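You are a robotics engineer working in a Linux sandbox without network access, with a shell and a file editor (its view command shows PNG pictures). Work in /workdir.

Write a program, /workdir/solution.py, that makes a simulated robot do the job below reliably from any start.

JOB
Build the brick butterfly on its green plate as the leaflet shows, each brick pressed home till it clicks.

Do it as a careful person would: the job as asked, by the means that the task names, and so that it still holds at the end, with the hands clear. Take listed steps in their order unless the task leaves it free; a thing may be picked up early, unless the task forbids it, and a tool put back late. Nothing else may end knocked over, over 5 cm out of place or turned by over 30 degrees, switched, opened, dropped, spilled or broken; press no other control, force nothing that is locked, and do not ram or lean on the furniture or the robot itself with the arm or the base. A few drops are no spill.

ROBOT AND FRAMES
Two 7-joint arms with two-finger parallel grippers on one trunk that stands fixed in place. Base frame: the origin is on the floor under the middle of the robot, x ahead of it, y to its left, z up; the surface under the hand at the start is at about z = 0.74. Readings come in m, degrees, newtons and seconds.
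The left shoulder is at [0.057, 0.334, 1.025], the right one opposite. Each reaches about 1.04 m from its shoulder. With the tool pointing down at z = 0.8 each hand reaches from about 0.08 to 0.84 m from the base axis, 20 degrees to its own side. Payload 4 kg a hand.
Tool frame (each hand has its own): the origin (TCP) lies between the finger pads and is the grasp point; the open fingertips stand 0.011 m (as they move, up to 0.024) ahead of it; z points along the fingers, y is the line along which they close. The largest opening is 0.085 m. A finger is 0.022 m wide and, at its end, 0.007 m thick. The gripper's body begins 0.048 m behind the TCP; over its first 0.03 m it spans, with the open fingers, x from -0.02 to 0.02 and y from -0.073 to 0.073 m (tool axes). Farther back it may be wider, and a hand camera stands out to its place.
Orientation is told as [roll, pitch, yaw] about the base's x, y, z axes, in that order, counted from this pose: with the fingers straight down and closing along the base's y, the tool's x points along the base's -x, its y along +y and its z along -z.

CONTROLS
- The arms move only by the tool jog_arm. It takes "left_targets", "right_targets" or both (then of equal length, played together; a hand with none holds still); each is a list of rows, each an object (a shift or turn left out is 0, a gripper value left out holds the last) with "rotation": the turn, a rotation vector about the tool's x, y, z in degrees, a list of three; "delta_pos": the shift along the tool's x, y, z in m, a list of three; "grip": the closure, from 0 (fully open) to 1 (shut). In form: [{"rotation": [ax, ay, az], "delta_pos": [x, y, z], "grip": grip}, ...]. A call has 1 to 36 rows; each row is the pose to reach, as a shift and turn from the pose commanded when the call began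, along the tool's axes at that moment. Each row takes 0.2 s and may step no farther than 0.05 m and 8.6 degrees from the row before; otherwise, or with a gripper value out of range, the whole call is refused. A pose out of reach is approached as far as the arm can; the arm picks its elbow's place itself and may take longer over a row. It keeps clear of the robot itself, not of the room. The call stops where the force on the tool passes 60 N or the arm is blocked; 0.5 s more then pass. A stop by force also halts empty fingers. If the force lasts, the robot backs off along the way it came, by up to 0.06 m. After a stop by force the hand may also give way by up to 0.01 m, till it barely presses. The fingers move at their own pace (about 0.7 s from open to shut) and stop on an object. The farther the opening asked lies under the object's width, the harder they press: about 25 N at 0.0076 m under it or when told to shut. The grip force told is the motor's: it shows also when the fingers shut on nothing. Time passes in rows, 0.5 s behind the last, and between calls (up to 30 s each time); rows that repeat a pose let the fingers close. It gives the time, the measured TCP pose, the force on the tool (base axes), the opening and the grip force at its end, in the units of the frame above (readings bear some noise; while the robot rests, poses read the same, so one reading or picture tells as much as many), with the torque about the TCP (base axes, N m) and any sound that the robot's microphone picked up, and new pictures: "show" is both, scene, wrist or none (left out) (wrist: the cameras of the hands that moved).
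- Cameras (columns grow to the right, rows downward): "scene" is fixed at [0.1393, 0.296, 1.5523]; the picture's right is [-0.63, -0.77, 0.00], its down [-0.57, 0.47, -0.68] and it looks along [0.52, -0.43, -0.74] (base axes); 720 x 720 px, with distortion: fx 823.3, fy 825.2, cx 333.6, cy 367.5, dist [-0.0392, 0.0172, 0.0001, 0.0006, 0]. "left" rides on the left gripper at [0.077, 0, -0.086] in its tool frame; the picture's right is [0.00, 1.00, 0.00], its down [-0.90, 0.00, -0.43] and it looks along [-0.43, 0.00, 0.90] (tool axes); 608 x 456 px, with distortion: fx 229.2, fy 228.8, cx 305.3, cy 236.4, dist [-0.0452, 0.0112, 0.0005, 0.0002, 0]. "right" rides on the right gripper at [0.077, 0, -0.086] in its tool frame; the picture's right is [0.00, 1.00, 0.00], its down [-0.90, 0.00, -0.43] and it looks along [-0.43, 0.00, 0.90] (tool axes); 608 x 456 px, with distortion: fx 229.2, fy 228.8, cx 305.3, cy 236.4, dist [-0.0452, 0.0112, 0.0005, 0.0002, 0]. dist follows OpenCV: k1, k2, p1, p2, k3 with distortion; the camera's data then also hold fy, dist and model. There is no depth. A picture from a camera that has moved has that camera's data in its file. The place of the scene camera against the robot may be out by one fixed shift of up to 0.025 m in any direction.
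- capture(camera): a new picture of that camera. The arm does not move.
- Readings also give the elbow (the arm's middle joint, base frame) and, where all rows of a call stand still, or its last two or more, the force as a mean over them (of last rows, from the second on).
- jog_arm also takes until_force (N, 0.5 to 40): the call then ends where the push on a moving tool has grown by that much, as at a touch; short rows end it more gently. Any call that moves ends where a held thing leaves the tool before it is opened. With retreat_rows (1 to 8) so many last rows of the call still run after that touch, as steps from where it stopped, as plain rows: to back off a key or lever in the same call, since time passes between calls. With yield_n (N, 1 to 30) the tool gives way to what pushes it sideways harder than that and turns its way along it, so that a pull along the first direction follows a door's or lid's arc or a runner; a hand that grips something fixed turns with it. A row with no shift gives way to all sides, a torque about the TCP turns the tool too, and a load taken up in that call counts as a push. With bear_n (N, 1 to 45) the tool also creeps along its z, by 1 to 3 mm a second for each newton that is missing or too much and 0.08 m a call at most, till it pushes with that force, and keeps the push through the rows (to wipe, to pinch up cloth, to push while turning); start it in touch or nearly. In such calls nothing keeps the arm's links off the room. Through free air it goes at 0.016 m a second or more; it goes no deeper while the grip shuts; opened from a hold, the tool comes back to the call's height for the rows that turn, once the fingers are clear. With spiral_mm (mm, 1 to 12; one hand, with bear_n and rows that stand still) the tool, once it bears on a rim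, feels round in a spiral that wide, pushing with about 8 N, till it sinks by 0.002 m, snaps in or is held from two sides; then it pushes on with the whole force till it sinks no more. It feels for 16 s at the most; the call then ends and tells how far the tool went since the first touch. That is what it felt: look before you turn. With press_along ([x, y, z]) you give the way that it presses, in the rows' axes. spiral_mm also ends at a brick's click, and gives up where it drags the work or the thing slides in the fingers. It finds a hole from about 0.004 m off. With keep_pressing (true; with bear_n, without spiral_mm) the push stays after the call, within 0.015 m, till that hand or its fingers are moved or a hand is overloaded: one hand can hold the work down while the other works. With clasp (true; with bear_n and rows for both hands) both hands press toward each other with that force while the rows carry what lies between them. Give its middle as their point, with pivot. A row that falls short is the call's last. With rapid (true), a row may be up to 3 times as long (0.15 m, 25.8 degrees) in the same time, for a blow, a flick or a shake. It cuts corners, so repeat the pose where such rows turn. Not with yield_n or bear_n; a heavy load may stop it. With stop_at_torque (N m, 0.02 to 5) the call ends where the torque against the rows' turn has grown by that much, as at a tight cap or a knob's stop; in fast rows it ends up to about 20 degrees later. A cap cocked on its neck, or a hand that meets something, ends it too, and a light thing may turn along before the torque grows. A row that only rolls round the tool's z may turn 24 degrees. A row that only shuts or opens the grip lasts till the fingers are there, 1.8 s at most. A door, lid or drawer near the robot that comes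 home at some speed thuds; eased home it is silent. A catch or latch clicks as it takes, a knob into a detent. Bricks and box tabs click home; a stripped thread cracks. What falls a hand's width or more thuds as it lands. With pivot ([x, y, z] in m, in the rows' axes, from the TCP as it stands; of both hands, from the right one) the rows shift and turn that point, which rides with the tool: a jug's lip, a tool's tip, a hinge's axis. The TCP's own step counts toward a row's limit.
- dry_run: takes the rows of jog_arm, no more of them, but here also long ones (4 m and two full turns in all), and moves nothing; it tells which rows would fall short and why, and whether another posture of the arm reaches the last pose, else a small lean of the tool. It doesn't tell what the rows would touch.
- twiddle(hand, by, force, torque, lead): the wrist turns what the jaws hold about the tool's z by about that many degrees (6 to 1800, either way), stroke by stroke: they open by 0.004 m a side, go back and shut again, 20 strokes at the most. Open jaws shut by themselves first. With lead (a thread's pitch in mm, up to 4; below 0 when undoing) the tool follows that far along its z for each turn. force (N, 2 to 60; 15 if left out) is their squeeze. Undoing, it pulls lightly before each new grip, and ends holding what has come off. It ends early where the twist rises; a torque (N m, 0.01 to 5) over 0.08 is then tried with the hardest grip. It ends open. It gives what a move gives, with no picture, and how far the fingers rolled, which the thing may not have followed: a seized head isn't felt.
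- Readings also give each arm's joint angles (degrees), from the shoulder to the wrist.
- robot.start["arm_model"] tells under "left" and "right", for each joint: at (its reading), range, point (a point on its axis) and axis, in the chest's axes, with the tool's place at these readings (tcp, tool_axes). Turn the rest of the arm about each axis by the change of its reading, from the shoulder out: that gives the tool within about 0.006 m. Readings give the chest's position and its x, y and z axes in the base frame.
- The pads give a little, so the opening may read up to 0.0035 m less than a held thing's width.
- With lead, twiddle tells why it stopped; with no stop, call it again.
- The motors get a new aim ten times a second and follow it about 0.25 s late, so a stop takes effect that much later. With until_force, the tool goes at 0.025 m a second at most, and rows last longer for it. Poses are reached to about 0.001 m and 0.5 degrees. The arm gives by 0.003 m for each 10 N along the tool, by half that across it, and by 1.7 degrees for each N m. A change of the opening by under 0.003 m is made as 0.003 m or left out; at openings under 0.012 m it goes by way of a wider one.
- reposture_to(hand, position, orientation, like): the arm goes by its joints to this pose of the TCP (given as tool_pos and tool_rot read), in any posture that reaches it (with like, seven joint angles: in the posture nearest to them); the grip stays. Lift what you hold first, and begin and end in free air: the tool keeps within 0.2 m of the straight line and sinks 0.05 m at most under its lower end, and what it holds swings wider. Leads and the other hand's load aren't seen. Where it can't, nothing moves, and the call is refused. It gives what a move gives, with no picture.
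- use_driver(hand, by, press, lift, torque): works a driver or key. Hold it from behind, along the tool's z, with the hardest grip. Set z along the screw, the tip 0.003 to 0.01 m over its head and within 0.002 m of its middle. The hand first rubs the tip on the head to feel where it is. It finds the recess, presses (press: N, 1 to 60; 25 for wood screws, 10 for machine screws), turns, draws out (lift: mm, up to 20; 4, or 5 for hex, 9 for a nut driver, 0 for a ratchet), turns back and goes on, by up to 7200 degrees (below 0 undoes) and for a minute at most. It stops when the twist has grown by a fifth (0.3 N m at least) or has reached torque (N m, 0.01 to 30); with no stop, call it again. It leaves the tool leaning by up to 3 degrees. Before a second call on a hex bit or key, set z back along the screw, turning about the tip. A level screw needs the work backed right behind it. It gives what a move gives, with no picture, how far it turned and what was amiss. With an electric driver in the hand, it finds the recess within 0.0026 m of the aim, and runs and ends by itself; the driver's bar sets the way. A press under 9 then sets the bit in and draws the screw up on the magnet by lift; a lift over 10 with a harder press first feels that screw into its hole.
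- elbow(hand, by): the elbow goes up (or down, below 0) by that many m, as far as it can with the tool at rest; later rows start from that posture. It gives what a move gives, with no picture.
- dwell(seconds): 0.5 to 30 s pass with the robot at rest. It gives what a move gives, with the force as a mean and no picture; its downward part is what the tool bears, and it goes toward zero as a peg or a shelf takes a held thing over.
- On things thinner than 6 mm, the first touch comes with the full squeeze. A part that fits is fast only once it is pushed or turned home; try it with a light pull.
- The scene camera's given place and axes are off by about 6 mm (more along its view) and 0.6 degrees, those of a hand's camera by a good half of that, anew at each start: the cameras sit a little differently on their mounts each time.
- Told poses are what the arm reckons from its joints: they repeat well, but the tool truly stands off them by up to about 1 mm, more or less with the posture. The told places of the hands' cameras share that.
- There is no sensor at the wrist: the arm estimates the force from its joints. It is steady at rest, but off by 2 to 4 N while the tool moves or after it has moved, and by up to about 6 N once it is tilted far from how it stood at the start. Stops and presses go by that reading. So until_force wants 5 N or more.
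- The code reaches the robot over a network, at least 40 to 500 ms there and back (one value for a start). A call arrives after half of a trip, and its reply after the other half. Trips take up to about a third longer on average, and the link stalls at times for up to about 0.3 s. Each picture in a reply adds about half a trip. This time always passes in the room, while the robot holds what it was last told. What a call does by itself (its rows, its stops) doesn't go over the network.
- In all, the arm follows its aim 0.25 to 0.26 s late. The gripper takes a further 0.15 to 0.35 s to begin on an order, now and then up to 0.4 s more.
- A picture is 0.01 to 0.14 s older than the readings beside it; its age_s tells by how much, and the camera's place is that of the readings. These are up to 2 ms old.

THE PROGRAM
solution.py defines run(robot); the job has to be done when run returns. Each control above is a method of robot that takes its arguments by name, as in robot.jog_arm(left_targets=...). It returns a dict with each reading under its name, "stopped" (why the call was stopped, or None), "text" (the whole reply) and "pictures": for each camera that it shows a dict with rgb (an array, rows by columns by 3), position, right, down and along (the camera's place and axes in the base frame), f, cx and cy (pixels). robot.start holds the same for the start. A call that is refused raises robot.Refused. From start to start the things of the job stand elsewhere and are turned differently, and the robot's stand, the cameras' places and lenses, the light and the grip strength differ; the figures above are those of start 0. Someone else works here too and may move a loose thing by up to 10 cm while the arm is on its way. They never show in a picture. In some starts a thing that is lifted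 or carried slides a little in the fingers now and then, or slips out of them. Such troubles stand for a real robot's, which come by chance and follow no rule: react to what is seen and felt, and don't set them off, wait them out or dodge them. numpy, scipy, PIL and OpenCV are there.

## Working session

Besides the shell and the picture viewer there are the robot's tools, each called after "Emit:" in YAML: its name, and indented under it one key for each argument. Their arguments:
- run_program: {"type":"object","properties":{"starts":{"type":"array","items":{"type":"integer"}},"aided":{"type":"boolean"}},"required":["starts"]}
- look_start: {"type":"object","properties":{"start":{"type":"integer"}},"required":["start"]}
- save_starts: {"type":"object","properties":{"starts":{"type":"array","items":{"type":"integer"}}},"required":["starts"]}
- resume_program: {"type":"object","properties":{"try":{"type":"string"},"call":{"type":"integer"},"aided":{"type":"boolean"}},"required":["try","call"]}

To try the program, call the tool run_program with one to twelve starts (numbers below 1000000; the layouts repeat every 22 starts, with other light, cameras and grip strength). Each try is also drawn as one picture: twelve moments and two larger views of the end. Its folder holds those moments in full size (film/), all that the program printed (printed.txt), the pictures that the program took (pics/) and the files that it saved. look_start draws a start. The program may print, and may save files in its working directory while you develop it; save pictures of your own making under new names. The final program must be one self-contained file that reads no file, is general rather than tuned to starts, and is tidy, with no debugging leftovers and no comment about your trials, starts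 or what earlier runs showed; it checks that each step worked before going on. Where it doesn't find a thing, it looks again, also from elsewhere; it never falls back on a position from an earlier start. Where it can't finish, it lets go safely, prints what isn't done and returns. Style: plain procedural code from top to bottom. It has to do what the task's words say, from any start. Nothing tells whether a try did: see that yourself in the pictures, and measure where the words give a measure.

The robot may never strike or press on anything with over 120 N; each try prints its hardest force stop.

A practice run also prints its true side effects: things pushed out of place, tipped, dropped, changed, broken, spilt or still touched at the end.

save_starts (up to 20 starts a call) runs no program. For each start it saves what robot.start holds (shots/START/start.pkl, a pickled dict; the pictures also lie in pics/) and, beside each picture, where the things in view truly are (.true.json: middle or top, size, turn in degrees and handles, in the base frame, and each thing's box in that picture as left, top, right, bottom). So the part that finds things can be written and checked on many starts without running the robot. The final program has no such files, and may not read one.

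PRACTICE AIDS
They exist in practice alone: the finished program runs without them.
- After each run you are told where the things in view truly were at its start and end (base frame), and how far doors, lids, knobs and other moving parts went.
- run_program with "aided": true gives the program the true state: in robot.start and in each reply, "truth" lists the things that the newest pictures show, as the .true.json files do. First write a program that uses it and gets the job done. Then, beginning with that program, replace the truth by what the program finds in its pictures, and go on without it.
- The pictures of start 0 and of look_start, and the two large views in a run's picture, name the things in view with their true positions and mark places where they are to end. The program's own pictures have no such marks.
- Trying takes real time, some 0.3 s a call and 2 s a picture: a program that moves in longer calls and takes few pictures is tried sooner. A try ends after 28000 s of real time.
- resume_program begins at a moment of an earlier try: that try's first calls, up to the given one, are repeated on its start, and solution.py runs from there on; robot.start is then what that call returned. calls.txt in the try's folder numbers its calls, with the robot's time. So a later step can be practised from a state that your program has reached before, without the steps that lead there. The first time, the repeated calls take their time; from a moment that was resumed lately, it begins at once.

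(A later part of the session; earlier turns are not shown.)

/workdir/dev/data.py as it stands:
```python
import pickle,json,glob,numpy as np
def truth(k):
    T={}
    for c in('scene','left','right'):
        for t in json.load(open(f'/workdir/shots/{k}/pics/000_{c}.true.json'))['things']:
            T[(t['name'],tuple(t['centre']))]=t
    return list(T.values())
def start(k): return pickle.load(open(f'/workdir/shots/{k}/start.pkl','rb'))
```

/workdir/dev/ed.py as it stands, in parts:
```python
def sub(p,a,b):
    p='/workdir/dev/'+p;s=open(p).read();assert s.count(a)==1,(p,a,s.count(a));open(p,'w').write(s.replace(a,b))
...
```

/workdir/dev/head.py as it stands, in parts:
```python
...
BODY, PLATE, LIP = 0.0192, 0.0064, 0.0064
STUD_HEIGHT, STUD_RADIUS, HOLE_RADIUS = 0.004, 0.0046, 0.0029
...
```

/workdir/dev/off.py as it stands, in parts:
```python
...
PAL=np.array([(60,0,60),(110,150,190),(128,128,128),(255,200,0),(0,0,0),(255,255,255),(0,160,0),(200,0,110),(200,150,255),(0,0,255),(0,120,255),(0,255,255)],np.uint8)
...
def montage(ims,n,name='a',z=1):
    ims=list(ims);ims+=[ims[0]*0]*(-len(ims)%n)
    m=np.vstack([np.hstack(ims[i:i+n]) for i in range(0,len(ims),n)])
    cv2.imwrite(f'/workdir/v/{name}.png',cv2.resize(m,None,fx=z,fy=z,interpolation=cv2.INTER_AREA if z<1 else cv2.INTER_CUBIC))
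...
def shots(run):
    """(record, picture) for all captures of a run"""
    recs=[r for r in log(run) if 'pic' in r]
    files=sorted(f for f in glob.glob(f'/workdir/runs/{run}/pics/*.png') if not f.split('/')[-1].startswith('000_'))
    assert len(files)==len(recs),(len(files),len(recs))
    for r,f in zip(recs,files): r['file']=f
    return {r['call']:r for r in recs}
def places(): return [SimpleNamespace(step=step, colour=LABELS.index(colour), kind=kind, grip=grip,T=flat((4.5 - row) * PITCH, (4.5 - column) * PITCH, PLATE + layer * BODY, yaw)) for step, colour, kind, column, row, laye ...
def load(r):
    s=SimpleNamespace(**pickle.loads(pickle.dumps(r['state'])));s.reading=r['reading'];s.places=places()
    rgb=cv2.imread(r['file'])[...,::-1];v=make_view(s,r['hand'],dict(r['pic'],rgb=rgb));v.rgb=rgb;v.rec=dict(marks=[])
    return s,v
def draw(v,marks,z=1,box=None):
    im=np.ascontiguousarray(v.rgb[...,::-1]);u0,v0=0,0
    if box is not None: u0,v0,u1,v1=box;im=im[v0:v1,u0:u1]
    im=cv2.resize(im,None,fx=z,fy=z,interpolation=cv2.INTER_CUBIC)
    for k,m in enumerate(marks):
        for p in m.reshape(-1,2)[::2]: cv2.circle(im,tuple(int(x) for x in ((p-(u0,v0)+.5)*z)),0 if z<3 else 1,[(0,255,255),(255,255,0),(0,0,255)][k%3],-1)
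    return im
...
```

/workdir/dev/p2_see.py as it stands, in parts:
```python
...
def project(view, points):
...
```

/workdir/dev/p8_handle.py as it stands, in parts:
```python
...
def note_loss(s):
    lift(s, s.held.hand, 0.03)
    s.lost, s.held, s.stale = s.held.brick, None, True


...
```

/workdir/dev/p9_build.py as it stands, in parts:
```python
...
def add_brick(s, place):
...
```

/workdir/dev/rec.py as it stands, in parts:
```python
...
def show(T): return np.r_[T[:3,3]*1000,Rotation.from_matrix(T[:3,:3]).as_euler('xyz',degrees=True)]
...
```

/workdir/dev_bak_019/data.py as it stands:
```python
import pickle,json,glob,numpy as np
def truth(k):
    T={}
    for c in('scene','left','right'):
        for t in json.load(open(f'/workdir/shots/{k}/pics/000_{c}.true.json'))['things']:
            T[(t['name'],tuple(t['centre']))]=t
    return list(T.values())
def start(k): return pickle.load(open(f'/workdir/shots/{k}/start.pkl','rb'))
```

```bash
cd /workdir/dev; cat p9_build.py; cat rec.py build.py off.py t5.py sumry.py ed.py
```

```text
def see_held(s, view, held):
    """Measure how the brick sits in the fingers. Returns whether it still sits as it was taken."""
    model = visible_edges(view, [(held.brick.kind, held.T)], view.tool)
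    if len(model[0]) < 10:
        return False
    shifts = [(x, 0, z) for x in np.arange(-0.005, 0.0051, 0.001) for z in np.arange(-0.004, 0.0041, 0.001)]
    start = best_of(view, model, [view.tool @ frame(v) for v in shifts])
    free, free_share = fit([(view, model)], start, (0.005, 0.0005, 0.005, 0.005, 0.1, 0.01))
    firm, firm_share = fit([(view, model)], view.tool, (0.0015, 0.0005, 0.0002, 0.003, 0.004, 0.008))
    slide = six(inv(view.tool @ held.T) @ free @ held.T)
    slid = free_share > max(firm_share + 0.2, 0.7) and (abs(slide[2]) > 0.002 or norm(slide[3:5]) > 0.05)
    say("  held free", slide[:3] * 1000, np.degrees(slide[3:]), "%.2f" % free_share, "firm", six(inv(view.tool) @ firm @ held.T)[:3] * 1000, np.degrees(six(inv(view.tool) @ firm)[3:]), "%.2f" % firm_share)  #dbg
    mark(view, model, free if slid else firm)  #dbg
    held.seen = inv(view.tool) @ (free if slid else firm) @ held.T
    if slid:
        held.T = held.seen
    return not slid and firm_share > 0.35


def standoff(s, place):
    """A small shift away from the bricks that the new one will stand next to, in the plate's frame."""
    def box(p):
        points = apply(p.T, corners(p.kind))
        return points.min(0), points.max(0)

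    away, (low, high) = np.zeros(3), box(place)
    for other in s.built:
        other_low, other_high = box(other)
        gaps = np.maximum(low - other_high, other_low - high)
        if gaps.max() < 0.001 and np.sum(gaps < -0.005) == 2 and gaps[2] < -0.005:
            away[gaps.argmax()] += np.sign(low - other_low)[gaps.argmax()]
    return 0.002 * np.sign(away)


def seat_pose(s, place, held, shift=(0, 0, 0)):
    """The upright tool pose that has the held brick in its place, or so far from it along the plate's axes."""
    brick = s.plate @ frame(shift) @ place.T @ turn("z", held.turn)
    upright = hand_pose(0, 0, 0, heading_of(brick @ inv(held.seen)))
    x, y, _ = brick[:3, 3] - (upright @ held.seen)[:3, 3]
    return frame((x, y, s.table + place.T[2, 3] + shift[2] + held.T[2, 3])) @ upright


def choose_turn(s, place, held):
    """Of the ways round that the brick fits its place with the fingers where they have room, take the easiest."""
    across = abs(held.T[1, 1]) > 0.7
    first = 90 if place.kind == "2x2" and not across else 0

    def effort(angle):
        held.turn = angle
        return strain(s, held.hand, seat_pose(s, place, held))

    held.turn = min([0] if place.kind == "slope" else [first, first + 180], key=effort)


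def see_plate(s, view, others=()):
    """Measure the plate anew. Returns whether it still lies flat at about the same place."""
    T = track_plate(s, view, level(s, s.plate), others)
    if T is None or T[2, 3] > max(s.table + 0.0005, s.plate[2, 3]) + 0.0013:
        return False
    s.plate = T
    return True


def sight(s, place, held):
    """Measure the plate and the held brick in one picture. Returns what is amiss, if anything."""
    view = look(s, held.hand)
    if not holding(s, held):
        return "lost"
    if not see_held(s, view, held):
        return "askew"
    return None if see_plate(s, view, [(place.kind, view.tool @ held.seen)]) else "moved"


def pushing(s, hand, pose, force):
    """What to ask of the arm for a push straight down at a pose: under load it gives way upward and a little outward."""
    outward = (pose[:2, 3] - s.shoulder[hand][:2]) / radius(s, hand, pose[:3, 3])
    return frame(-GIVE * force * np.r_[0.19 * outward, 1]) @ pose


def press(s, hand, pose, kind, clicks):
    """Press down at a pose, harder and harder till so many bricks are home, then ease off along the same line.
    A held brick that doesn't begin to sink is off its studs, and isn't forced. Returns the height reached."""
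    for stage, force in enumerate(PUSHES[kind]):
        unstopped = move(s, hand, pushing(s, hand, raised(pose, 0.003), force + 5), step=0.002, rest=2, until_force=40)
        height = tool(s, hand)[2, 3] - pose[2, 3]
        F = apply(turn("z", -bearing(s, hand, pose[:3, 3])), np.array(s.reading[hand + "_ft_force"]))  #dbg
        say("    stage", force, "h %.1f" % (height * 1000), "F", F.round(1), "xy", (tool(s, hand) - pose)[:2, 3] * 1000, "r %.2f" % radius(s, hand, pose[:3, 3]), s.clicks - clicks)  #dbg
        highest = 0.0027 if s.held is not None and stage >= 2 else 0.006
        if s.clicks >= clicks or not unstopped or not -0.0015 < height < highest:
            break
    if unstopped:
        move(s, hand, raised(pose, height), step=0.003, until_force=40)
    return height


def top_pose(s, place, heading):
    """Where the shut fingertips bear on the middle of a brick: on its studs, or on a slope's ridge beside them."""
    T, point = s.plate @ place.T, stud_tops(place.kind).mean(0)
    if place.kind == "slope":
        lengthwise = abs(np.cos(np.radians(heading - yaw_of(T)))) > 0.7
        point = np.array([(FINGER_HALF_WIDTH if lengthwise else 0.007) - 0.0023, 0, BODY])
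    return hand_pose(*apply(T, point)[:2], s.table + place.T[2, 3] + point[2] + fingertip(0), heading)


def press_top(s, place, heading, clicks):
    """Press on a brick that stands on its place with the shut fingers. Returns how high above its seat it stands."""
    hand = s.builder
    above = raised(top_pose(s, place, heading), 0.014)
    move(s, hand, raised(s.aim[hand], max(0, above[2, 3] - s.aim[hand][2, 3])), above, step=0.006)
    see_plate(s, look(s, hand), [(place.kind, s.plate @ place.T)])
    top = top_pose(s, place, heading)
    move(s, hand, raised(top, 0.012), opening=0, rest=5)
    height = press(s, hand, top, place.kind, clicks)
    say("  ON TOP %.1f" % (height * 1000), s.clicks - clicks)  #dbg
    move(s, hand, raised(top, 0.014), step=0.005)
    return height


def let_go(s, held):
    """Open the fingers only so far that their backs keep clear of the neighbouring bricks."""
    set_fingers(s, held.hand, held.width + 0.004)
    s.held = None


def take_again(s, place, held, height):
    """Grip the brick that stands so high above its seat."""
    grasp = raised(seat_pose(s, place, held), height)
    move(s, held.hand, raised(grasp, s.aim[held.hand][2, 3] - grasp[2, 3]), opening=held.width + 0.005, rest=5)
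    sink(s, held.hand, grasp[2, 3])
    set_fingers(s, held.hand, 0)
    s.held = held


def press_home(s, place, held):
    """Set the held brick on its place, press it home and let go. Returns what was amiss, if anything."""
    hand, held.seen, clicks = held.hand, held.T, s.clicks + 1
    choose_turn(s, place, held)
    above = max(model_height(s) - place.T[2, 3], STUD_HEIGHT) + 0.008
    hover = STUD_HEIGHT + 0.004 + (BODY if place.grip == "studs" else 0)
    travel(s, hand, seat_pose(s, place, held, standoff(s, place) + (0, 0, above)))
    amiss = sight(s, place, held)
    for attempt, (dx, dy) in enumerate(np.array(SEARCH) / 1000):
        if amiss:
            return amiss
        goal = seat_pose(s, place, held, standoff(s, place) + (0, 0, hover))
        move(s, hand, raised(goal, max(0, s.aim[hand][2, 3] - goal[2, 3])))
        if s.aim[hand][2, 3] > goal[2, 3] + 0.001 and sink(s, hand, goal[2, 3]) > 0.002:
            lift(s, hand, 0.01)
            amiss = sight(s, place, held)
            continue
        amiss = sight(s, place, held)
        if amiss:
            return amiss
        seat = seat_pose(s, place, held, (dx, dy, 0))
        move(s, hand, raised(seat, hover - 0.001))
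        off = apply(inv(s.plate @ place.T), (tool(s, hand) @ held.seen)[:3, 3])  #dbg
        height = sink(s, hand, seat[2, 3] + 0.002, step=0.002) + 0.002
        if height < 0.006:
            height = press(s, hand, seat, place.kind, clicks)
        say("  PRESS", place.kind, np.array([dx, dy]) * 1000, "off", off[:2] * 1000, "h %.1f" % (height * 1000), "CLICK" if s.clicks >= clicks else "miss")  #dbg
        engaged = height < 0.002 or height < 0.004 and attempt >= 2 and place.kind != "round"
        if s.clicks < clicks and not engaged:
            move(s, hand, raised(seat, max(0.009, height + 0.004)), step=0.004)
            if 0.0045 < height < 0.01:
                held.T = frame((0, 0, height - STUD_HEIGHT)) @ held.T
            amiss = sight(s, place, held)
            if amiss != "moved" or sink(s, hand, seat[2, 3] + height, step=0.002) > 0.002:
                continue
        let_go(s, held)
        height = 0 if s.clicks >= clicks else press_top(s, place, heading_of(seat), clicks)
        if s.clicks >= clicks or height < 0.0015:
            return None
        take_again(s, place, held, height)
        lift(s, hand, 0.006, step=0.003)
        amiss = sight(s, place, held)
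    return "no click"


def uncovered(s, place):
    tops = apply(place.T, stud_tops(place.kind))
    return not any(np.all(np.abs(apply(inv(other.T), tops)) < (*np.array(STUDS[other.kind]) * PITCH / 2, 0.005), axis=1).any()
                   for other in s.built)


def press_again(s):
    """While fewer bricks have clicked home than are built in, press on the upper ones, the latest first."""
    latest = s.built[-1].T[:3, 3]
    for place in sorted(s.built, key=lambda place: norm(place.T[:3, 3] - latest)):
        if s.clicks >= len(s.built) or not uncovered(s, place):
            continue
        tops = [top_pose(s, place, yaw_of(s.plate) + more) for more in (0, 90, 180, 270)]
        tops = [top for top in tops if clearance(s, obstacles(s), raised(top, 0.006), 0.016) > 0]
        if tops:
            top = min(tops, key=lambda top: strain(s, s.builder, top))
            say("  AGAIN", s.built.index(place))  #dbg
            travel(s, s.builder, raised(top, 0.014), opening=0.016)
            press_top(s, place, heading_of(top), len(s.built))
            look_at_model(s)


def look_at_model(s):
    lift(s, s.builder, 0.03, step=0.006)
    if overview(s, s.plate[:2, 3], yaw_of(s.plate)) is None:
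        resurvey(s)


def set_brick(s, place):
    """Build the held brick in and check it, or else put it back on the table. Returns whether it is built in."""
    shortfall, before = len(s.built) - s.clicks, s.plate[:2, 3]
    amiss = press_home(s, place, s.held)
    say("result", amiss)  #dbg
    if amiss is None:
        s.built.append(place)
        look_at_model(s)
        if len(s.built) - s.clicks > shortfall:
            press_again(s)
    elif amiss == "lost":
        note_loss(s)
    else:
        lift(s, s.builder, 0.03)
        if amiss == "moved":
            overview(s, before, yaw_of(s.plate))
            s.stale = True
        put_down(s)
        if amiss == "moved" and norm(s.plate[:2, 3] - before) < 0.01:
            slide_plate(s, np.zeros(2))
    return amiss is None


def add_brick(s, place):
    for _ in range(60):
        if s.stale:
            resurvey(s)
        elif plate_ready(s) and fetch(s, place) and set_brick(s, place):
            return
    raise Stuck("a brick couldn't be picked up or didn't go home")


def prepare(s):
    """Find everything, and measure the table's height and the camera's mount."""
    for _ in range(3):
        resurvey(s)
        hand, spot = s.builder, free_spots(s, 0.02, s.plate[:2, 3])[0]
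        touch = hand_pose(*spot + (0, 0, fingertip(0)), bearing(s, hand, spot))
        travel(s, hand, raised(touch, 0.02), opening=0)
        height = sink(s, hand, touch[2, 3], past=0.01, step=0.002)
        say("touch", height)  #dbg
        lift(s, hand, 0.04)
        if abs(height) < 0.005:
            s.table += height
            s.plate = level(s, s.plate)
            if calibrate(s, hand):
                return
    raise Stuck("the table and the plate couldn't be measured")


def run(robot):
    arms = robot.start["arm_model"]
    s = SimpleNamespace(robot=robot, reading=robot.start, table=TABLE, plate=None, builder=None, working=None, held=None,
                        lost=None, built=[], loose=[], doubts=[], calibrated=[], balance={},
                        surveys=0, stale=False, clicks=0, span=(-0.5, 0.3))
    s.shoulder = {hand: np.add(robot.start["chest position"], arms[hand]["point"][1]) for hand in ("left", "right")}
    s.wrist_sign = {hand: np.sign(arms[hand]["axis"][6][2]) for hand in s.shoulder}
    s.aim = {hand: tool(s, hand) for hand in s.shoulder}
    s.mount = {hand: np.eye(4) for hand in s.shoulder}
    s.places = [SimpleNamespace(step=step, colour=LABELS.index(colour), kind=kind, grip=grip,
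                                T=flat((4.5 - row) * PITCH, (4.5 - column) * PITCH, PLATE + layer * BODY, yaw))
                for step, colour, kind, column, row, layer, yaw, grip in LEAFLET]
    try:
        park(s, "right")
        prepare(s)
        for place in s.places:
            say("=====", len(s.built), LABELS[place.colour], place.kind)  #dbg
            add_brick(s, place)
        press_again(s)
        print("The butterfly is built." if s.clicks >= len(s.built) else "Not done: a brick hasn't clicked home.")
    except (Stuck, robot.Refused) as reason:
        print(f"Not done: {len(s.places) - len(s.built)} bricks are still missing, because {reason}.")
    finally:  #dbg
        save()  #dbg
    park(s, s.working)
import pickle
np.set_printoptions(precision=2, suppress=True, linewidth=400)
OUT=[];LOG=[];CALLS=[0,0]
def say(*a):
    if not OUT: OUT.append(open('out.txt','w'))
    print('[%d t%d]'%tuple(CALLS),*a,file=OUT[0],flush=True)
def show(T): return np.r_[T[:3,3]*1000,Rotation.from_matrix(T[:3,:3]).as_euler('xyz',degrees=True)]
def note(s,h):
    r=s.reading;CALLS[0]+=1;CALLS[1]=r['time']
    t=' | '.join(l[:130] for l in r['text'].split('\n') if not l.startswith(('time','left_','right_','chest','truth')) and 'joints allow' not in l and 'changed by as much' not in l and l.strip())
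    LOG.append(dict(call=CALLS[0],hand=h,reading={k:v for k,v in r.items() if k not in('pictures','text')}))
    off=norm(s.aim[h][:3,3]-tool(s,h)[:3,3])
    if t and t!='heard: click': say('    !',h,t,'off %.1f'%(off*1000))
def keep(s,h,view,picture,reply):
    if "heard" in reply["text"]: say("    ! look heard",reply.get("heard"))
    r=s.reading;CALLS[0]+=1;CALLS[1]=r['time']
    view.rec=dict(call=CALLS[0],hand=h,reading={k:v for k,v in r.items() if k not in('pictures','text')},pic={k:v for k,v in picture.items() if k!='rgb'},marks=[],truth=reply.get('truth'),
        state=pickle.loads(pickle.dumps({k:v for k,v in vars(s).items() if k not in('robot','reading','places','dbg_labels','sheet')})))
    if hasattr(s,'sheet') and not any('sheet' in r for r in LOG): view.rec['sheet']=s.sheet
    LOG.append(view.rec)
def mark(view,model,T):
    if hasattr(view,'rec') and len(model[0]): view.rec['marks'].append(project(view,apply(T,model[0])).astype(np.float32))
def save(): pickle.dump(LOG,open('log.pkl','wb'))
def truth_now(s,h,only=''):
    r=s.robot.capture(camera=h);CALLS[0]+=1;LOG.append(dict(call=CALLS[0],hand=h,reading=LOG[-1]['reading'],pic={},marks=[]))
    t=r['truth'];t=t['things'] if isinstance(t,dict) else t
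    say('truth',*['%s %s z%d %s t%s;'%(k['name'].replace('two-by-','').replace(' brick',''),(apply(inv(s.plate),np.array(k['centre']))[:2]*1000).round(),k['centre'][2]*1000,k['foot_top_z'],k['tilt']) for k in t if only in k['name'] and k['centre'][2]>.77])
"""build.py [final] | build.py resume RUN CALL BODY.py [NOW]  (state of the last capture at or before CALL; NOW = call whose readings hold)"""
import glob,sys,os,pickle,base64,zlib
os.chdir('/workdir/dev')
final='final' in sys.argv
parts=['head.py']+([] if final else ['rec.py'])+sorted(glob.glob('p[0-9]_*.py'))
src='\n\n\n'.join(open(p).read().strip('\n') for p in parts)+'\n'
if final: src=''.join(l for l in src.splitlines(True) if not l.rstrip().endswith('#dbg'))
if 'resume' in sys.argv:
    run,call,body=sys.argv[2],int(sys.argv[3]),open(sys.argv[4]).read()
    L=pickle.load(open(f'/workdir/runs/{run}/log.pkl','rb'))
    rec=[r for r in L if 'pic' in r and r['call']<=call][-1];now=[r for r in L if r['call']<=call][-1]
    sheet=next((r['sheet'] for r in L if 'sheet' in r),None)
    blob=base64.b64encode(zlib.compress(pickle.dumps((rec['state'],now['reading'],sheet,rec['call']==call))))
    src+=f'''
def run(robot):
    import base64,zlib
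    state,reading,sheet,exact=pickle.loads(zlib.decompress(base64.b64decode({blob!r})))
    s=SimpleNamespace(**state);s.robot=robot;s.reading=reading;CALLS[0]={call}
    s.sheet=sheet if sheet is not None else np.array([[1.0,0.0]])
    s.places=[SimpleNamespace(step=step, colour=LABELS.index(colour), kind=kind, grip=grip,T=flat((4.5 - row) * PITCH, (4.5 - column) * PITCH, PLATE + layer * BODY, yaw)) for step, colour, kind, column, row, layer, yaw, grip in LEAFLET]
    if not exact: s.aim={{h:tool(s,h) for h in s.aim}}
    try: body(s)
    except Stuck as e: print('stuck',e)
    finally: save()
'''+body
open('/workdir/solution.py','w').write(src);compile(src,'solution.py','exec');print(len(src.splitlines()),'lines')
import pickle,sys,glob,json
for f in ['/workdir/dev/head.py','/workdir/dev/rec.py']+sorted(glob.glob('/workdir/dev/p[0-9]_*.py')): exec(compile(open(f).read(),f,'exec'))
from data import *
LOUD=[True]
def say(*a):
    if LOUD[0]: print(*a)
np.set_printoptions(precision=2,suppress=True,linewidth=170)
PAL=np.array([(60,0,60),(110,150,190),(128,128,128),(255,200,0),(0,0,0),(255,255,255),(0,160,0),(200,0,110),(200,150,255),(0,0,255),(0,120,255),(0,255,255)],np.uint8)
def state(): return SimpleNamespace(mount={'left':np.eye(4),'right':np.eye(4)},balance={},calibrated=[],table=.74)
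def views(run,s=None):
    s=s or state();o=[]
    for tag,h,r in pickle.load(open(f'/workdir/runs/{run}/log.pkl','rb')):
        if h in r['pictures']:
            s.reading=r;v=make_view(s,h,r['pictures'][h]);v.tag=tag;v.rgb=r['pictures'][h]['rgb'];v.hand=h;o.append(v)
    return o
def montage(ims,n,name='a',z=1):
    ims=list(ims);ims+=[ims[0]*0]*(-len(ims)%n)
    m=np.vstack([np.hstack(ims[i:i+n]) for i in range(0,len(ims),n)])
    cv2.imwrite(f'/workdir/v/{name}.png',cv2.resize(m,None,fx=z,fy=z,interpolation=cv2.INTER_AREA if z<1 else cv2.INTER_CUBIC))
def log(run): return pickle.load(open(f'/workdir/runs/{run}/log.pkl','rb'))
def shots(run):
    """(record, picture) for all captures of a run"""
    recs=[r for r in log(run) if 'pic' in r]
    files=sorted(f for f in glob.glob(f'/workdir/runs/{run}/pics/*.png') if not f.split('/')[-1].startswith('000_'))
    assert len(files)==len(recs),(len(files),len(recs))
    for r,f in zip(recs,files): r['file']=f
    return {r['call']:r for r in recs}
def places(): return [SimpleNamespace(step=step, colour=LABELS.index(colour), kind=kind, grip=grip,T=flat((4.5 - row) * PITCH, (4.5 - column) * PITCH, PLATE + layer * BODY, yaw)) for step, colour, kind, column, row, layer, yaw, grip in LEAFLET]
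def load(r):
    s=SimpleNamespace(**pickle.loads(pickle.dumps(r['state'])));s.reading=r['reading'];s.places=places()
    rgb=cv2.imread(r['file'])[...,::-1];v=make_view(s,r['hand'],dict(r['pic'],rgb=rgb));v.rgb=rgb;v.rec=dict(marks=[])
    return s,v
def draw(v,marks,z=1,box=None):
    im=np.ascontiguousarray(v.rgb[...,::-1]);u0,v0=0,0
    if box is not None: u0,v0,u1,v1=box;im=im[v0:v1,u0:u1]
    im=cv2.resize(im,None,fx=z,fy=z,interpolation=cv2.INTER_CUBIC)
    for k,m in enumerate(marks):
        for p in m.reshape(-1,2)[::2]: cv2.circle(im,tuple(int(x) for x in ((p-(u0,v0)+.5)*z)),0 if z<3 else 1,[(0,255,255),(255,255,0),(0,0,255)][k%3],-1)
    return im
def trace(run,a,b):
    for r in log(run):
        if a<=r['call']<=b and 'pic' not in r:
            h=r['hand'];q=r['reading'];print(r['call'],'t%.1f'%q['time'],np.array(q[h+'_tool_pos'])*1000,q[h+'_tool_rot'],'F',q[h+'_ft_force'],'M',q[h+'_ft_torque'],'w',q[h+'_width'],(q['stopped'] or '')[:40])
from off import *
import re,sys
for run in sys.argv[1:]:
    sh=shots(run)
    for l in open(f'/workdir/runs/{run}/out.txt'):
        m=re.match(r'\[(\d+) t\d+\]\s+identify (\w+) \| (\w+) \[(.*?)\] sc \S+ cov (\S+) sh (\S+)',l)
        if not m: continue
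        s,v=load(sh[int(m[1])]);col=LABELS.index(m[2]);p=np.array(m[4].split(),float)
        b=min((b for b in s.loose if b.colour==col),key=lambda b:norm(b.at-p[:2]/1000))
        LOUD[0]=False
        r=identify(s,v,col,b.at)
        if r is None or r.kind!=m[3] or norm(r.T[:2,3]*1000-p[:2])>.5 or r.share<.85: print(m[1],m[2],m[3],p,m[6],'->',r and (r.kind,show(r.T)[[0,1,5]].round(1),round(r.share,2),round(r.cover*1e4,1),r.studs.round()))
import sys,glob,re
for d in sorted(glob.glob(f'/workdir/runs/{sys.argv[1]}_*'),key=lambda d:int(d.split('start')[1])):
    L=open(d+'/out.txt').read().split('\n');T='\n'.join(L)
    print('##',d.split('/')[-1],open(d+'/printed.txt').read().strip()[-150:].replace('\n',' | '),'| surveys',T.count('] survey'),'ferries',T.count('] ferry'),'miss',T.count(' miss'),'calls',L[-2].split(']')[0])
    cur=''
    for l in L:
        if '=====' in l: cur=l.split('===== ')[1]
        elif re.search(r' miss|ON TOP|result [a-z]|    !|bring plate|NOTE',l) and '-q' not in sys.argv: print('  ',cur,'|',re.sub(' +',' ',l)[:170])
def sub(p,a,b):
    p='/workdir/dev/'+p;s=open(p).read();assert s.count(a)==1,(p,a,s.count(a));open(p,'w').write(s.replace(a,b))
def func(p,name,new):
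    """replace top-level function `name` by new text"""
    import re
    p='/workdir/dev/'+p;s=open(p).read();i=s.index('def '+name+'(')
    m=re.search(r'\n\n\n(?=\S)',s[i:]);j=i+m.start() if m else len(s.rstrip('\n'))
    out=s[:i]+new.strip('\n')+s[j:] if new else s[:i]+s[j:].lstrip('\n')
    open(p,'w').write(out)
```

```bash
cd /workdir/dev; python - <<'E'
from ed import *
sub('off.py',"s.reading=r['reading'];s.places=places()","s.reading=r['reading'];s.places=places();fixup(s)")
open('off.py','a').write('''
def fixup(s):
    for k,v in dict(lost=None,doubts=[],clicks=len(s.built)).items():
        if not hasattr(s,k): setattr(s,k,v)
    for b in s.loose:
        if not hasattr(b,'top'): b.top=s.table+BODY+STUD_HEIGHT
        if not hasattr(b,'tipped'): b.tipped=False
''')
E
ls ../runs | tr '\n' ' '; time python t5.py 020_start26 017_start14 020_start28 020_start0
```

```text
003_start7 004_start3 005_start3 006_start3 007_start3 008_start3 009_start3 010_start0 010_start10 010_start12 010_start14 010_start20 010_start8 011_start0 012_start1 012_start10 012_start12 012_start14 012_start17 012_start19 012_start2 012_start21 012_start4 012_start5 012_start7 012_start8 013_start14 013_start3 014_start14 014_start3 015_start14 015_start3 016_start0 016_start14 016_start3 017_start0 017_start14 017_start3 018_start0 019_start0 020_start0 020_start23 020_start24 020_start26 020_start27 020_start28 020_start29 020_start30 62 black slope [ 637.  -503.3  739.1   12.1] 0.84 -> ('slope', array([ 637. , -503.3,   12.1]), np.float64(0.84), np.float64(5.7), array([19., 20.], dtype=float32))
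65 black 2x3 [644.3 254.2 739.2  15.7] 0.84 -> ('2x3', array([644.3, 254.2,  15.7]), np.float64(0.84), np.float64(15.4), array([22., 23., 21., 18., 23., 18.], dtype=float32))
414 black slope [718.1 175.1 740.5 178.4] 0.31 -> None
416 black slope [721.8 196.8 740.4 116.9] 0.29 -> None
441 black slope [ 667.4 -596.7  739.7    7.4] 0.78 -> ('slope', array([ 667.4, -596.7,    7.4]), np.float64(0.78), np.float64(7.0), array([16., 19.], dtype=float32))
457 black 2x2 [548.7 137.2 739.8  68. ] 0.81 -> ('2x2', array([548.7, 137.2,  68. ]), np.float64(0.81), np.float64(11.9), array([22., 22., 19., 23.], dtype=float32))
71 black 2x3 [ 535.1 -365.9  740.    85.8] 0.82 -> ('2x3', array([ 535.1, -365.8,   85.8]), np.float64(0.82), np.float64(15.8), array([22., 22., 22., 22., 18., 17.], dtype=float32))
94 black slope [ 648.2 -585.   739.7   22.1] 0.73 -> ('slope', array([ 648.2, -585. ,   22.1]), np.float64(0.73), np.float64(7.1), array([13., 12.], dtype=float32))
96 black 2x2 [577.4 231.6 739.4  36.2] 0.84 -> ('2x2', array([577.4, 231.6,  36.2]), np.float64(0.84), np.float64(10.6), array([22., 19., 20., 19.], dtype=float32))
202 orange 2x2 [ 749.8 -423.3  740.5    0.1] 0.80 -> ('2x2', array([ 749.8, -423.3,    0.1]), np.float64(0.8), np.float64(13.3), array([18., 22., 19., 21.], dtype=float32))
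333 orange slope [560.2 134.9 740.7 157.7] 0.81 -> ('slope', array([560.2, 134.9, 157.7]), np.float64(0.81), np.float64(11.3), array([24., 20.], dtype=float32))
454 black slope [ 661.8 -360.5  739.8 -144.3] 0.43 -> None
456 black slope [ 662.6 -365.6  740.3 -128.7] 0.39 -> None
504 black slope [ 659.3 -358.2  740.2  136.5] 0.45 -> None
506 black slope [ 666.1 -365.8  740.1  -50.4] 0.39 -> None
532 black slope [ 661.4 -360.2  739.6 -145. ] 0.47 -> None
534 black slope [ 662.4 -366.4  740.2 -128.5] 0.33 -> None
582 black slope [ 661.5 -360.2  739.8 -144.9] 0.39 -> None
584 black slope [ 662.1 -366.   740.  -129.8] 0.37 -> None
610 black slope [ 661.8 -359.9  740.1 -144.4] 0.43 -> None
612 black slope [ 664.  -363.6  741.1  -52.6] 0.47 -> None
660 black slope [ 661.5 -359.4  740.4 -144.3] 0.53 -> None
662 black slope [ 665.9 -365.6  740.    39. ] 0.42 -> None
688 black slope [ 662.3 -360.4  740.2 -145. ] 0.43 -> None
690 black slope [ 663.  -367.3  740.5  148.7] 0.37 -> None
738 black slope [ 662.9 -361.8  739.9 -137.9] 0.41 -> None
740 black slope [ 666.  -369.4  740.4  -66.8] 0.35 -> None
766 black slope [ 661.2 -360.   739.6 -144.7] 0.47 -> None
768 black slope [ 662.9 -367.2  740.2 -122.2] 0.37 -> None
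816 black slope [ 661.7 -360.6  739.9 -144.9] 0.47 -> None
818 black slope [ 662.5 -365.9  740.2 -128.7] 0.41 -> None
94 black 2x3 [ 686.  -643.4  740.   126.6] 0.85 -> ('2x3', array([ 686. , -643.4,  126.6]), np.float64(0.85), np.float64(16.4), array([22., 19., 18., 19., 21., 22.], dtype=float32))
96 black 2x3 [ 686.  -643.4  740.1  126.8] 0.85 -> ('2x3', array([ 686. , -643.4,  126.8]), np.float64(0.85), np.float64(16.2), array([21., 17., 20., 20., 21., 22.], dtype=float32))
100 black 2x3 [ 686.1 -643.3  740.1  126.5] 0.80 -> ('2x3', array([ 686.1, -643.3,  126.5]), np.float64(0.8), np.float64(16.3), array([21., 19., 22., 20., 21., 24.], dtype=float32))
540 white round [582.9 103.3 740.9   4. ] 0.82 -> ('round', array([582.9, 103.3,   4. ]), np.float64(0.82), np.float64(2.8), array([21.], dtype=float32))
590 white round [583.   79.7 741.   -0. ] 0.79 -> ('round', array([583. ,  79.7,  -0. ]), np.float64(0.79), np.float64(2.8), array([20.], dtype=float32))
600 white round [558.5 126.8 741.1  -0. ] 0.79 -> ('round', array([558.5, 126.8,  -0. ]), np.float64(0.79), np.float64(2.7), array([20.], dtype=float32))
660 white round [582.9 103.4 741.1  -4. ] 0.82 -> ('round', array([582.9, 103.4,  -4. ]), np.float64(0.82), np.float64(2.7), array([21.], dtype=float32))
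670 white round [535.4 127.3 741.1  -4. ] 0.79 -> ('round', array([535.4, 127.3,  -4. ]), np.float64(0.79), np.float64(2.7), array([21.], dtype=float32))
690 white round [534.6 127.2 741.1  -0. ] 0.79 -> ('round', array([534.6, 127.2,  -0. ]), np.float64(0.79), np.float64(2.7), array([20.], dtype=float32))
700 white round [559.1  79.6 741.1  -4. ] 0.79 -> ('round', array([559.1,  79.6,  -4. ]), np.float64(0.79), np.float64(2.7), array([20.], dtype=float32))
710 white round [535.1 127.  741.1  -0. ] 0.79 -> ('round', array([535.1, 127. ,  -0. ]), np.float64(0.79), np.float64(2.6), array([20.], dtype=float32))
real	1m41.620s
user	1m39.568s
sys	0m1.728s
```

```bash
cd /workdir; grep -n -B12 -A6 "left the tool" runs/020_start28/out.txt | cut -c1-220 | head -50; grep -n -B6 -A6 "left the tool" runs/020_start29/out.txt | cut -c1-220 | head -40; sed -n '420,432p' runs/020_start28/calls.txt | cut -c1-160; ls dev/*.py | xargs grep -l "def body"
```

```text
212-[406 t757]   held free [-0.17 -0.33  0.28] [ 0.1   0.03 -0.12] 0.92 firm [ 0.18  0.16 30.97] [-0.01 -0.    0.12] 0.93
213-[406 t757]   plate [ 680.56 -269.52  740.68   -0.1     0.02  -22.29] share 0.83 wrong 0
214-[409 t760]   held free [0.11 0.06 0.27] [ 0.27 -0.   -0.07] 0.90 firm [-0.16 -0.12 30.97] [-0.   -0.02  0.07] 0.90
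215-[409 t760]   plate [ 680.54 -269.37  740.59   -0.07    0.02  -22.29] share 0.87 wrong 0
216-[412 t765]     stage 2 h 3.3 F [-3.4  0.9  7.9] xy [ 0.43 -0.13] r 0.63 -1
217-[413 t767]     stage 12 h 0.3 F [-1.1  0.8 11.2] xy [ 0.33 -0.33] r 0.63 0
218-[414 t768]   PRESS 2x2 [0. 0.] off [-0.62  0.3 ] h 0.3 CLICK
219-[415 t769] result None
220-[418 t774]   plate [ 681.35 -269.93  740.33   -0.01    0.08  -22.17] share 0.90 wrong 0
221-[418 t774] ===== 12 black slope
222-[420 t779]   identify black | slope [ 656.6 -519.5  740.3  -93. ] sc 7.3 cov 9.7 sh 0.96 st [12 16] | 2x2 [ 656.5 -519.4  739.7   87.2] sc 5.1 cov 9.7 sh 0.58 st [ 0  0 16 12]
223-[423 t785]   pick right studs [ 657.04 -511.48  783.7   180.      0.     -3.  ] short -0.5 width 0.0092 30.5
224:[425 t789]     ! right stopped in row 12 (right hand): the held thing left the tool; the commanded pose is now the measured one off 90.0
225-[427 t792] result lost
226-[452 t837]   plate [ 681.51 -270.03  740.24   -0.06    0.05  -22.19] share 0.88 wrong 0
227-[452 t837] survey 8 front 0.4960000000000001 red 576,-175 red 801,-42 black 667,-361 yellow 750,-490 black 576,232 black 640,-583 white 741,-110 white 802,29
228-[454 t841]   identify black | slope [ 661.8 -360.5  739.8 -144.3] sc 5.0 cov 8.2 sh 0.43 st [8 8] | slope [ 658.6 -358.7  739.7  141.5] sc 4.3 cov 7.8 sh 0.41 st [10  5]
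229-[456 t845]   identify black | slope [ 662.6 -365.6  740.3 -128.7] sc 3.8 cov 8.1 sh 0.39 st [0 7] | slope [ 662.4 -365.3  740.1  140.7] sc 3.8 cov 7.3 sh 0.41 st [7 0]
230-[502 t925]   plate [ 681.42 -269.93  740.3    -0.09    0.07  -22.18] share 0.88 wrong 0
96-[216 t494]   put down [571.   -69.4  770.6  180.     0.    27.49] short 0.4
97-[242 t551]   plate [ 672.99 -212.08  741.46    0.55   -0.01   -3.14] share 0.66 wrong 0
98-[242 t551] survey 19 front 0.4960000000000001 purple 675,-494 purple 571,-68 red 514,139 purple 663,91 pink 688,-357 pink 535,-150 red 669,174 orange 541,-229 black 544,-291 orange 574,-602 black 570,115 purple 844,11
99-[244 t557]   identify purple | 2x3 [570.9 -69.5 740.2  27.4] sc 11.0 cov 18.1 sh 0.78 st [19 20 22 24 24 22] | 2x3 [574.3 -58.9 739.9 117.3] sc 5.6 cov 7.8 sh 0.51 st [24 22 22 24  1 -1]
100-[246 t560]   identify purple | 2x3 [570.6 -69.5 740.   27.5] sc 11.2 cov 18.3 sh 0.79 st [21 20 23 21 22 21] | 2x3 [581.3 -72.9 739.6 117.6] sc 5.6 cov 7.8 sh 0.51 st [ 0  0 22 23 21 21]
101-[249 t567]   pick right y [570.63 -69.49 771.02 180.     0.    27.53] short -0.2 width 0.0316 43.0
102:[251 t572]     ! right stopped in row 9 (right hand): the held thing left the tool; the commanded pose is now the measured one off 26.5
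103-[253 t574] result lost
104-[278 t630]   plate [ 673.19 -212.69  739.06    0.02    0.21   -3.16] share 0.76 wrong 1
105-[278 t630] survey 18 front 0.4960000000000001 pink 536,-150 pink 689,-357 orange 670,243 purple 663,90 purple 675,-493 orange 574,-601 purple 650,-120 orange 541,-229 red 514,138 purple 844,112 red 664,174 orange 658
106-[280 t634]   identify purple | 2x3 [ 650.5 -118.3  739.4   51.5] sc 7.3 cov 17.0 sh 0.44 st [-1 -3 21 17 18 24] | 2x3 [ 662.1 -116.5  739.5  144.8] sc 5.4 cov 9.1 sh 0.41 st [ 1 -2 24 16 24 18]
107-[282 t639]   identify purple | 2x3 [ 651.4 -118.7  740.6   53.4] sc 7.2 cov 16.2 sh 0.43 st [ 0 -2 19 22 24 25] | 2x3 [ 652.4 -130.8  739.8  142.9] sc 4.8 cov 8.9 sh 0.40 st [23  1 20  1 24  3]
108-[306 t691]   plate [ 673.2  -212.74  738.94   -0.05    0.13   -3.21] share 0.74 wrong 1
420 779.6 s capture
421 782.1 s jog_arm
422 783.8 s jog_arm
423 785.2 s jog_arm
424 786.8 s jog_arm
425 789.4 s jog_arm
426 792.2 s jog_arm
427 792.3 s capture
428 794.1 s jog_arm
429 798.8 s jog_arm
430 803.2 s jog_arm
431 803.2 s capture
432 806.2 s jog_arm
dev/x1.py
dev/x2.py
```

```bash
cd /workdir/dev; cat > b_lost.py <<'E'
def body(s):
    for k,v in dict(lost=None,doubts=[]).items():
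        if not hasattr(s,k): setattr(s,k,v)
    for b in s.loose+([s.held.brick] if s.held else []):
        b.top=s.table+BODY+STUD_HEIGHT;b.tipped=False
    s.built=s.places[:len(s.built)]
    note_loss(s)
    add_brick(s,s.places[len(s.built)])
    print('built',len(s.built),s.clicks)
E
python build.py resume 020_start28 427 b_lost.py
```

```text
1596 lines
```

Emit:
resume_program:
  try: "020_start28"
  call: 427
  aided: true

```text
start 28: the program ran to its end; ended at 999 s after 97 calls; force stops 0; side effects: none; picture: runs/021_start28/film.png
truly, at the start (base frame, m): green base plate middle [0.787, -0.267, 0.745], turned -23.0 degrees; black two-by-three brick middle [0.701, 0.09, 0.752], turned 136.0 degrees; black two-by-three brick middle [0.612, -0.326, 0.752], turned -81.0 degrees; purple two-by-three brick middle [0.607, 0.116, 0.752], turned -45.0 degrees; purple two-by-three brick middle [0.767, 0.17, 0.752], turned 135.0 degrees; orange two-by-two brick middle [0.597, -0.451, 0.752], turned 22.0 degrees; orange two-by-two brick middle [0.749, -0.422, 0.752], turned 90.0 degrees; purple two-by-three brick middle [0.6, -0.673, 0.752], turned 62.0 degrees; purple two-by-three brick middle [0.637, -0.177, 0.752], turned -60.0 degrees; orange two-by-two sloped brick middle [0.561, -0.125, 0.752], turned 162.0 degrees; orange two-by-two sloped brick middle [0.661, 0.235, 0.752], turned 110.0 degrees; pink two-by-two brick middle [0.788, -0.575, 0.752], turned -4.0 degrees; pink two-by-two brick middle [0.55, 0.039, 0.752], turned -6.0 degrees; black two-by-two sloped brick middle [0.648, -0.584, 0.752], turned 22.0 degrees; yellow two-by-two brick middle [0.749, -0.489, 0.752], turned 72.0 degrees; black two-by-two brick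 middle [0.576, 0.232, 0.752], turned 126.0 degrees
truly, at the end (base frame, m): green base plate middle [0.68, -0.269, 0.745], turned -22.0 degrees; black two-by-three brick middle [0.658, -0.26, 0.758], turned 158.0 degrees; black two-by-three brick middle [0.702, -0.278, 0.758], turned -22.0 degrees; purple two-by-three brick middle [0.745, -0.235, 0.758], turned -112.0 degrees; purple two-by-three brick middle [0.703, -0.339, 0.758], turned 68.0 degrees; orange two-by-two brick middle [0.662, -0.228, 0.758], turned 68.0 degrees; orange two-by-two brick middle [0.638, -0.287, 0.758], turned 158.0 degrees; purple two-by-three brick middle [0.71, -0.238, 0.758], turned 68.0 degrees; purple two-by-three brick middle [0.68, -0.312, 0.758], turned -112.0 degrees; orange two-by-two sloped brick middle [0.662, -0.228, 0.777], turned 68.0 degrees; orange two-by-two sloped brick middle [0.638, -0.287, 0.777], turned -112.0 degrees; pink two-by-two brick middle [0.692, -0.326, 0.777], turned -22.0 degrees; pink two-by-two brick middle [0.727, -0.237, 0.777], turned -22.0 degrees; black two-by-two sloped brick middle [0.65, -0.257, 0.777], turned 158.0 degrees; yellow two-by-two brick middle [0.749, -0.489, 0.752], turned 72.0 degrees; black two-by-two brick middle [0.576, 0.232, 0.752], turned 126.0 degrees
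built 13 13
```

```bash
cd /workdir; cut -c1-260 runs/021_start28/out.txt
```

```text
[452 t839]   plate [ 681.49 -269.81  739.97   -0.05    0.07  -22.19] share 0.88 wrong 0
[452 t839] survey 9 front 0.4960000000000001 red 576,-175 red 801,-42 yellow 748,-489 black 576,231 black 666,-361 black 641,-583 black 730,343 white 741,-110 white 802,29
[460 t859]   search plate [ 671.49 -360.81  768.2 ] 0.73
[469 t883]   study black ['slope'] [ 671.49 -360.81  768.2 ] 4
[469 t883]   make out black | slope [ 667. -365.  761.] up [-0.56 -0.65  0.51] sc 14.0 cov 11.1 sh 0.42 | slope [ 667. -365.  761.] up [-0.57 -0.65  0.51] sc 14.0 cov 11.1 sh 0.42 | slope [ 667. -365.  761.] up [-0.57 -0.65  0.51] sc 14.0 cov 11.1 sh 0.42
[469 t883]   search plate [ 656.49 -363.81  747.2 ] 0.63
[478 t911]   study black ['slope'] [ 656.49 -363.81  747.2 ] 4
[478 t911]   make out black | slope [ 667. -364.  761.] up [-0.66 -0.67  0.35] sc 14.1 cov 11.2 sh 0.43 | slope [ 667. -364.  761.] up [-0.66 -0.66  0.36] sc 14.1 cov 11.2 sh 0.44 | slope [ 667. -364.  761.] up [-0.66 -0.66  0.36] sc 14.1 cov 11.2 sh 0.44
[480 t921]   identify black | slope [ 648.2 -584.9  739.7   22. ] sc 5.7 cov 6.6 sh 0.76 st [16 13] | slope [ 633.5 -590.9  739.8 -158.1] sc 4.7 cov 3.8 sh 0.65 st [13 16]
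[482 t925]   identify black | slope [ 648.3 -584.7  739.9   22.2] sc 7.3 cov 9.5 sh 0.94 st [13 12] | 2x2 [ 648.3 -584.7  739.9   22.1] sc 5.1 cov 8.9 sh 0.62 st [13 12 -1  0]
[485 t930]   pick right [ 640.93 -587.75  783.7   180.      0.    -67.8 ] short 0.3 width 0.0096 of 0.0092 31.0
[488 t938]   held free [-0.46 -1.18  2.34] [ 0.51  0.07 -0.14] 0.60 firm [ 0.1  -8.01 43.79] [0.   0.01 0.03] 0.48
[488 t938]   plate [ 681.43 -269.85  740.33    0.1     0.05  -22.13] share 0.88 wrong 0
[491 t940]   held free [-0.51 -1.27  2.14] [ 0.63  0.08 -0.15] 0.64 firm [ 0.29 -7.85 43.79] [-0.01  0.01  0.1 ] 0.64
[491 t940]   plate [ 681.25 -269.93  740.17    0.05    0.03  -22.16] share 0.88 wrong 0
[494 t947]     stage 2 h 3.9 F [-1.7  0.1  8.3] xy [ 1.12 -0.4 ] r 0.60 -1
[495 t949]     stage 12 h 3.6 F [-2.2  0.5 16.4] xy [ 1.62 -0.7 ] r 0.60 -1
[496 t950]     stage 18 h 3.5 F [-3.9  0.5 22. ] xy [ 1.82 -0.7 ] r 0.60 -1
[497 t953]   PRESS slope [0. 0.] off [0.17 0.2 ] h 3.5 miss
[499 t955]   held free [0.72 0.63 2.8 ] [ 4.41 -0.15  0.22] 0.44 firm [ 0.15 -7.8  43.82] [-0.02 -0.01  0.03] 0.32
[499 t955] result askew
[502 t962]   put down [ 661.83 -116.78  784.    180.      0.     20.69] lean -0 short 0.0
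[506 t968]   identify black | slope [ 659.5 -109.1  740.1  111.2] sc 7.2 cov 11.3 sh 0.82 st [17 13] | slope [ 659.5 -109.2  739.7   20.6] sc 5.2 cov 11.1 sh 0.58 st [13  1]
[509 t974]   pick right [ 662.36 -116.54  783.7   180.      0.     21.17] short -0.2 width 0.0096 of 0.0092 30.6
[512 t979]   held free [-0.28  0.05  1.07] [ 0.38  0.03 -0.13] 0.67 firm [-0.52 -7.56 43.29] [-0.02 -0.01  0.1 ] 0.62
[512 t979]   plate [ 680.51 -269.8   740.33    0.07    0.09  -21.99] share 0.88 wrong 0
[515 t982]   held free [-0.39 -0.67  1.94] [ 0.61  0.04 -0.09] 0.71 firm [-0.21 -8.   43.29] [ 0.01 -0.    0.  ] 0.54
[515 t982]   plate [ 680.61 -269.72  740.24    0.05    0.04  -22.02] share 0.89 wrong 0
[518 t988]     stage 2 h 2.8 F [-1.6  1.3  7. ] xy [-0.25 -0.04] r 0.60 -1
[519 t990]     stage 12 h 0.1 F [-2.4  1.7 11.6] xy [-0.05 -0.14] r 0.60 0
[520 t991]   PRESS slope [0. 0.] off [ 0.4  -0.16] h 0.1 CLICK
[521 t993] result None
[524 t998]   plate [ 680.79 -269.88  740.35   -0.05    0.12  -22.03] share 0.89 wrong 0
```

```bash
cd /workdir/dev; cat > v1.py <<'E'
from off import *
import sys
run=sys.argv[1];calls=[int(c) for c in sys.argv[2].split(',')];p=np.array(sys.argv[3].split(','),float)/1000
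sh=shots(run);ims=[]
for c in sh:
    if not calls[0]<=c<=calls[-1]: continue
    s,v=load(sh[c]);u,w=project(v,p).astype(int);h=70
    u=np.clip(u,h,608-h);w=np.clip(w,h,456-h)
    im=draw(v,sh[c]['marks'][-1:] if len(sys.argv)>4 else [],3,(u-h,w-h,u+h,w+h))
    lab=cv2.resize(PAL[v.labels][w-h:w+h,u-h:u+h],None,fx=3,fy=3,interpolation=cv2.INTER_NEAREST)
    ims.append(np.vstack([im,lab]));print(c,show(v.T))
montage(ims,4)
E
python v1.py 021_start28 470,478 667,-365,761
```

```text
Traceback (most recent call last):
  File "/workdir/dev/v1.py", line 4, in <module>
    sh=shots(run);ims=[]
  File "/workdir/dev/off.py", line 25, in shots
    assert len(files)==len(recs),(len(files),len(recs))
           ^^^^^^^^^^^^^^^^^^^^^
AssertionError: (33, 32)
```

View /workdir/v/a.png

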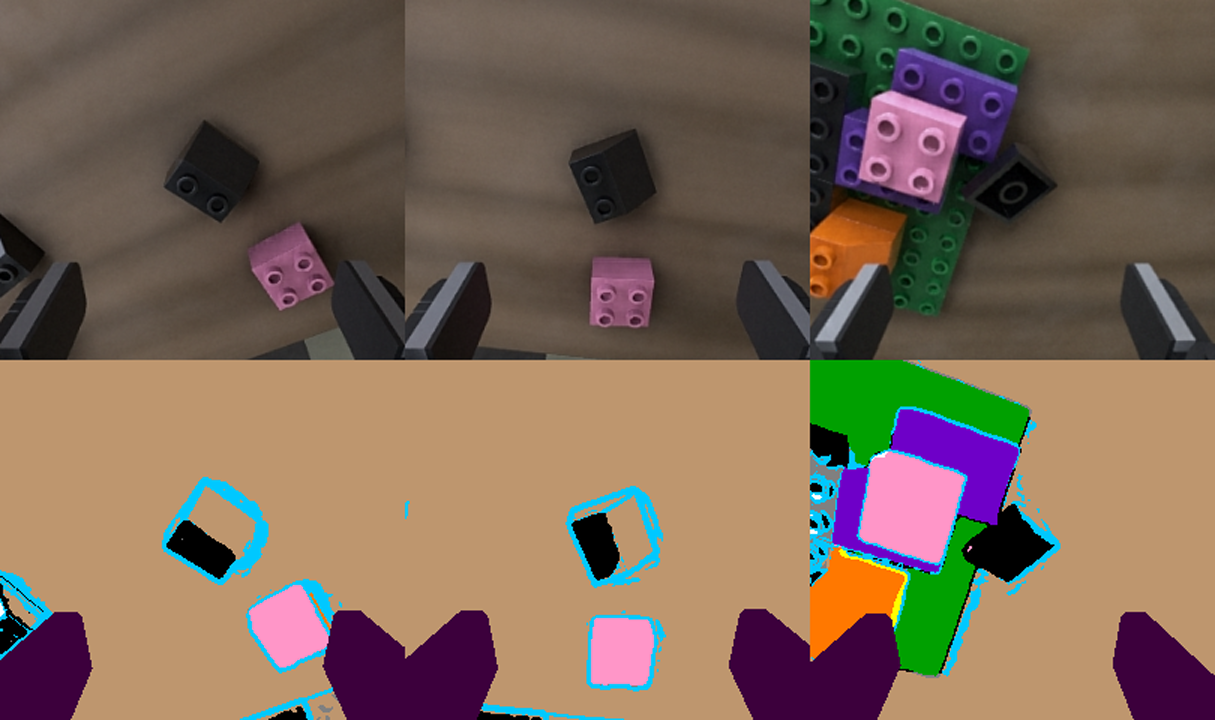

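```bash
cd /workdir/dev; ls ../runs/021_start28/pics | head -4; python - <<'E'
from ed import *
sub('off.py',"    assert len(files)==len(recs)","    if 0<len(files)-len(recs)<3: files=files[len(files)-len(recs):]\n    assert len(files)==len(recs)")
E
python v1.py 021_start28 470,478 667,-365,761
```

```text
479_right.json
479_right.png
483_left.json
483_left.png
472 [ 580.94 -429.42  902.35  154.72   -0.08  132.28]
474 [ 722.13 -439.97  902.64  154.43   -0.18 -137.82]
476 [ 733.17 -298.39  902.24  154.43   -0.1   -48.07]
478 [ 591.59 -287.42  902.83  154.52    0.07   42.13]
```

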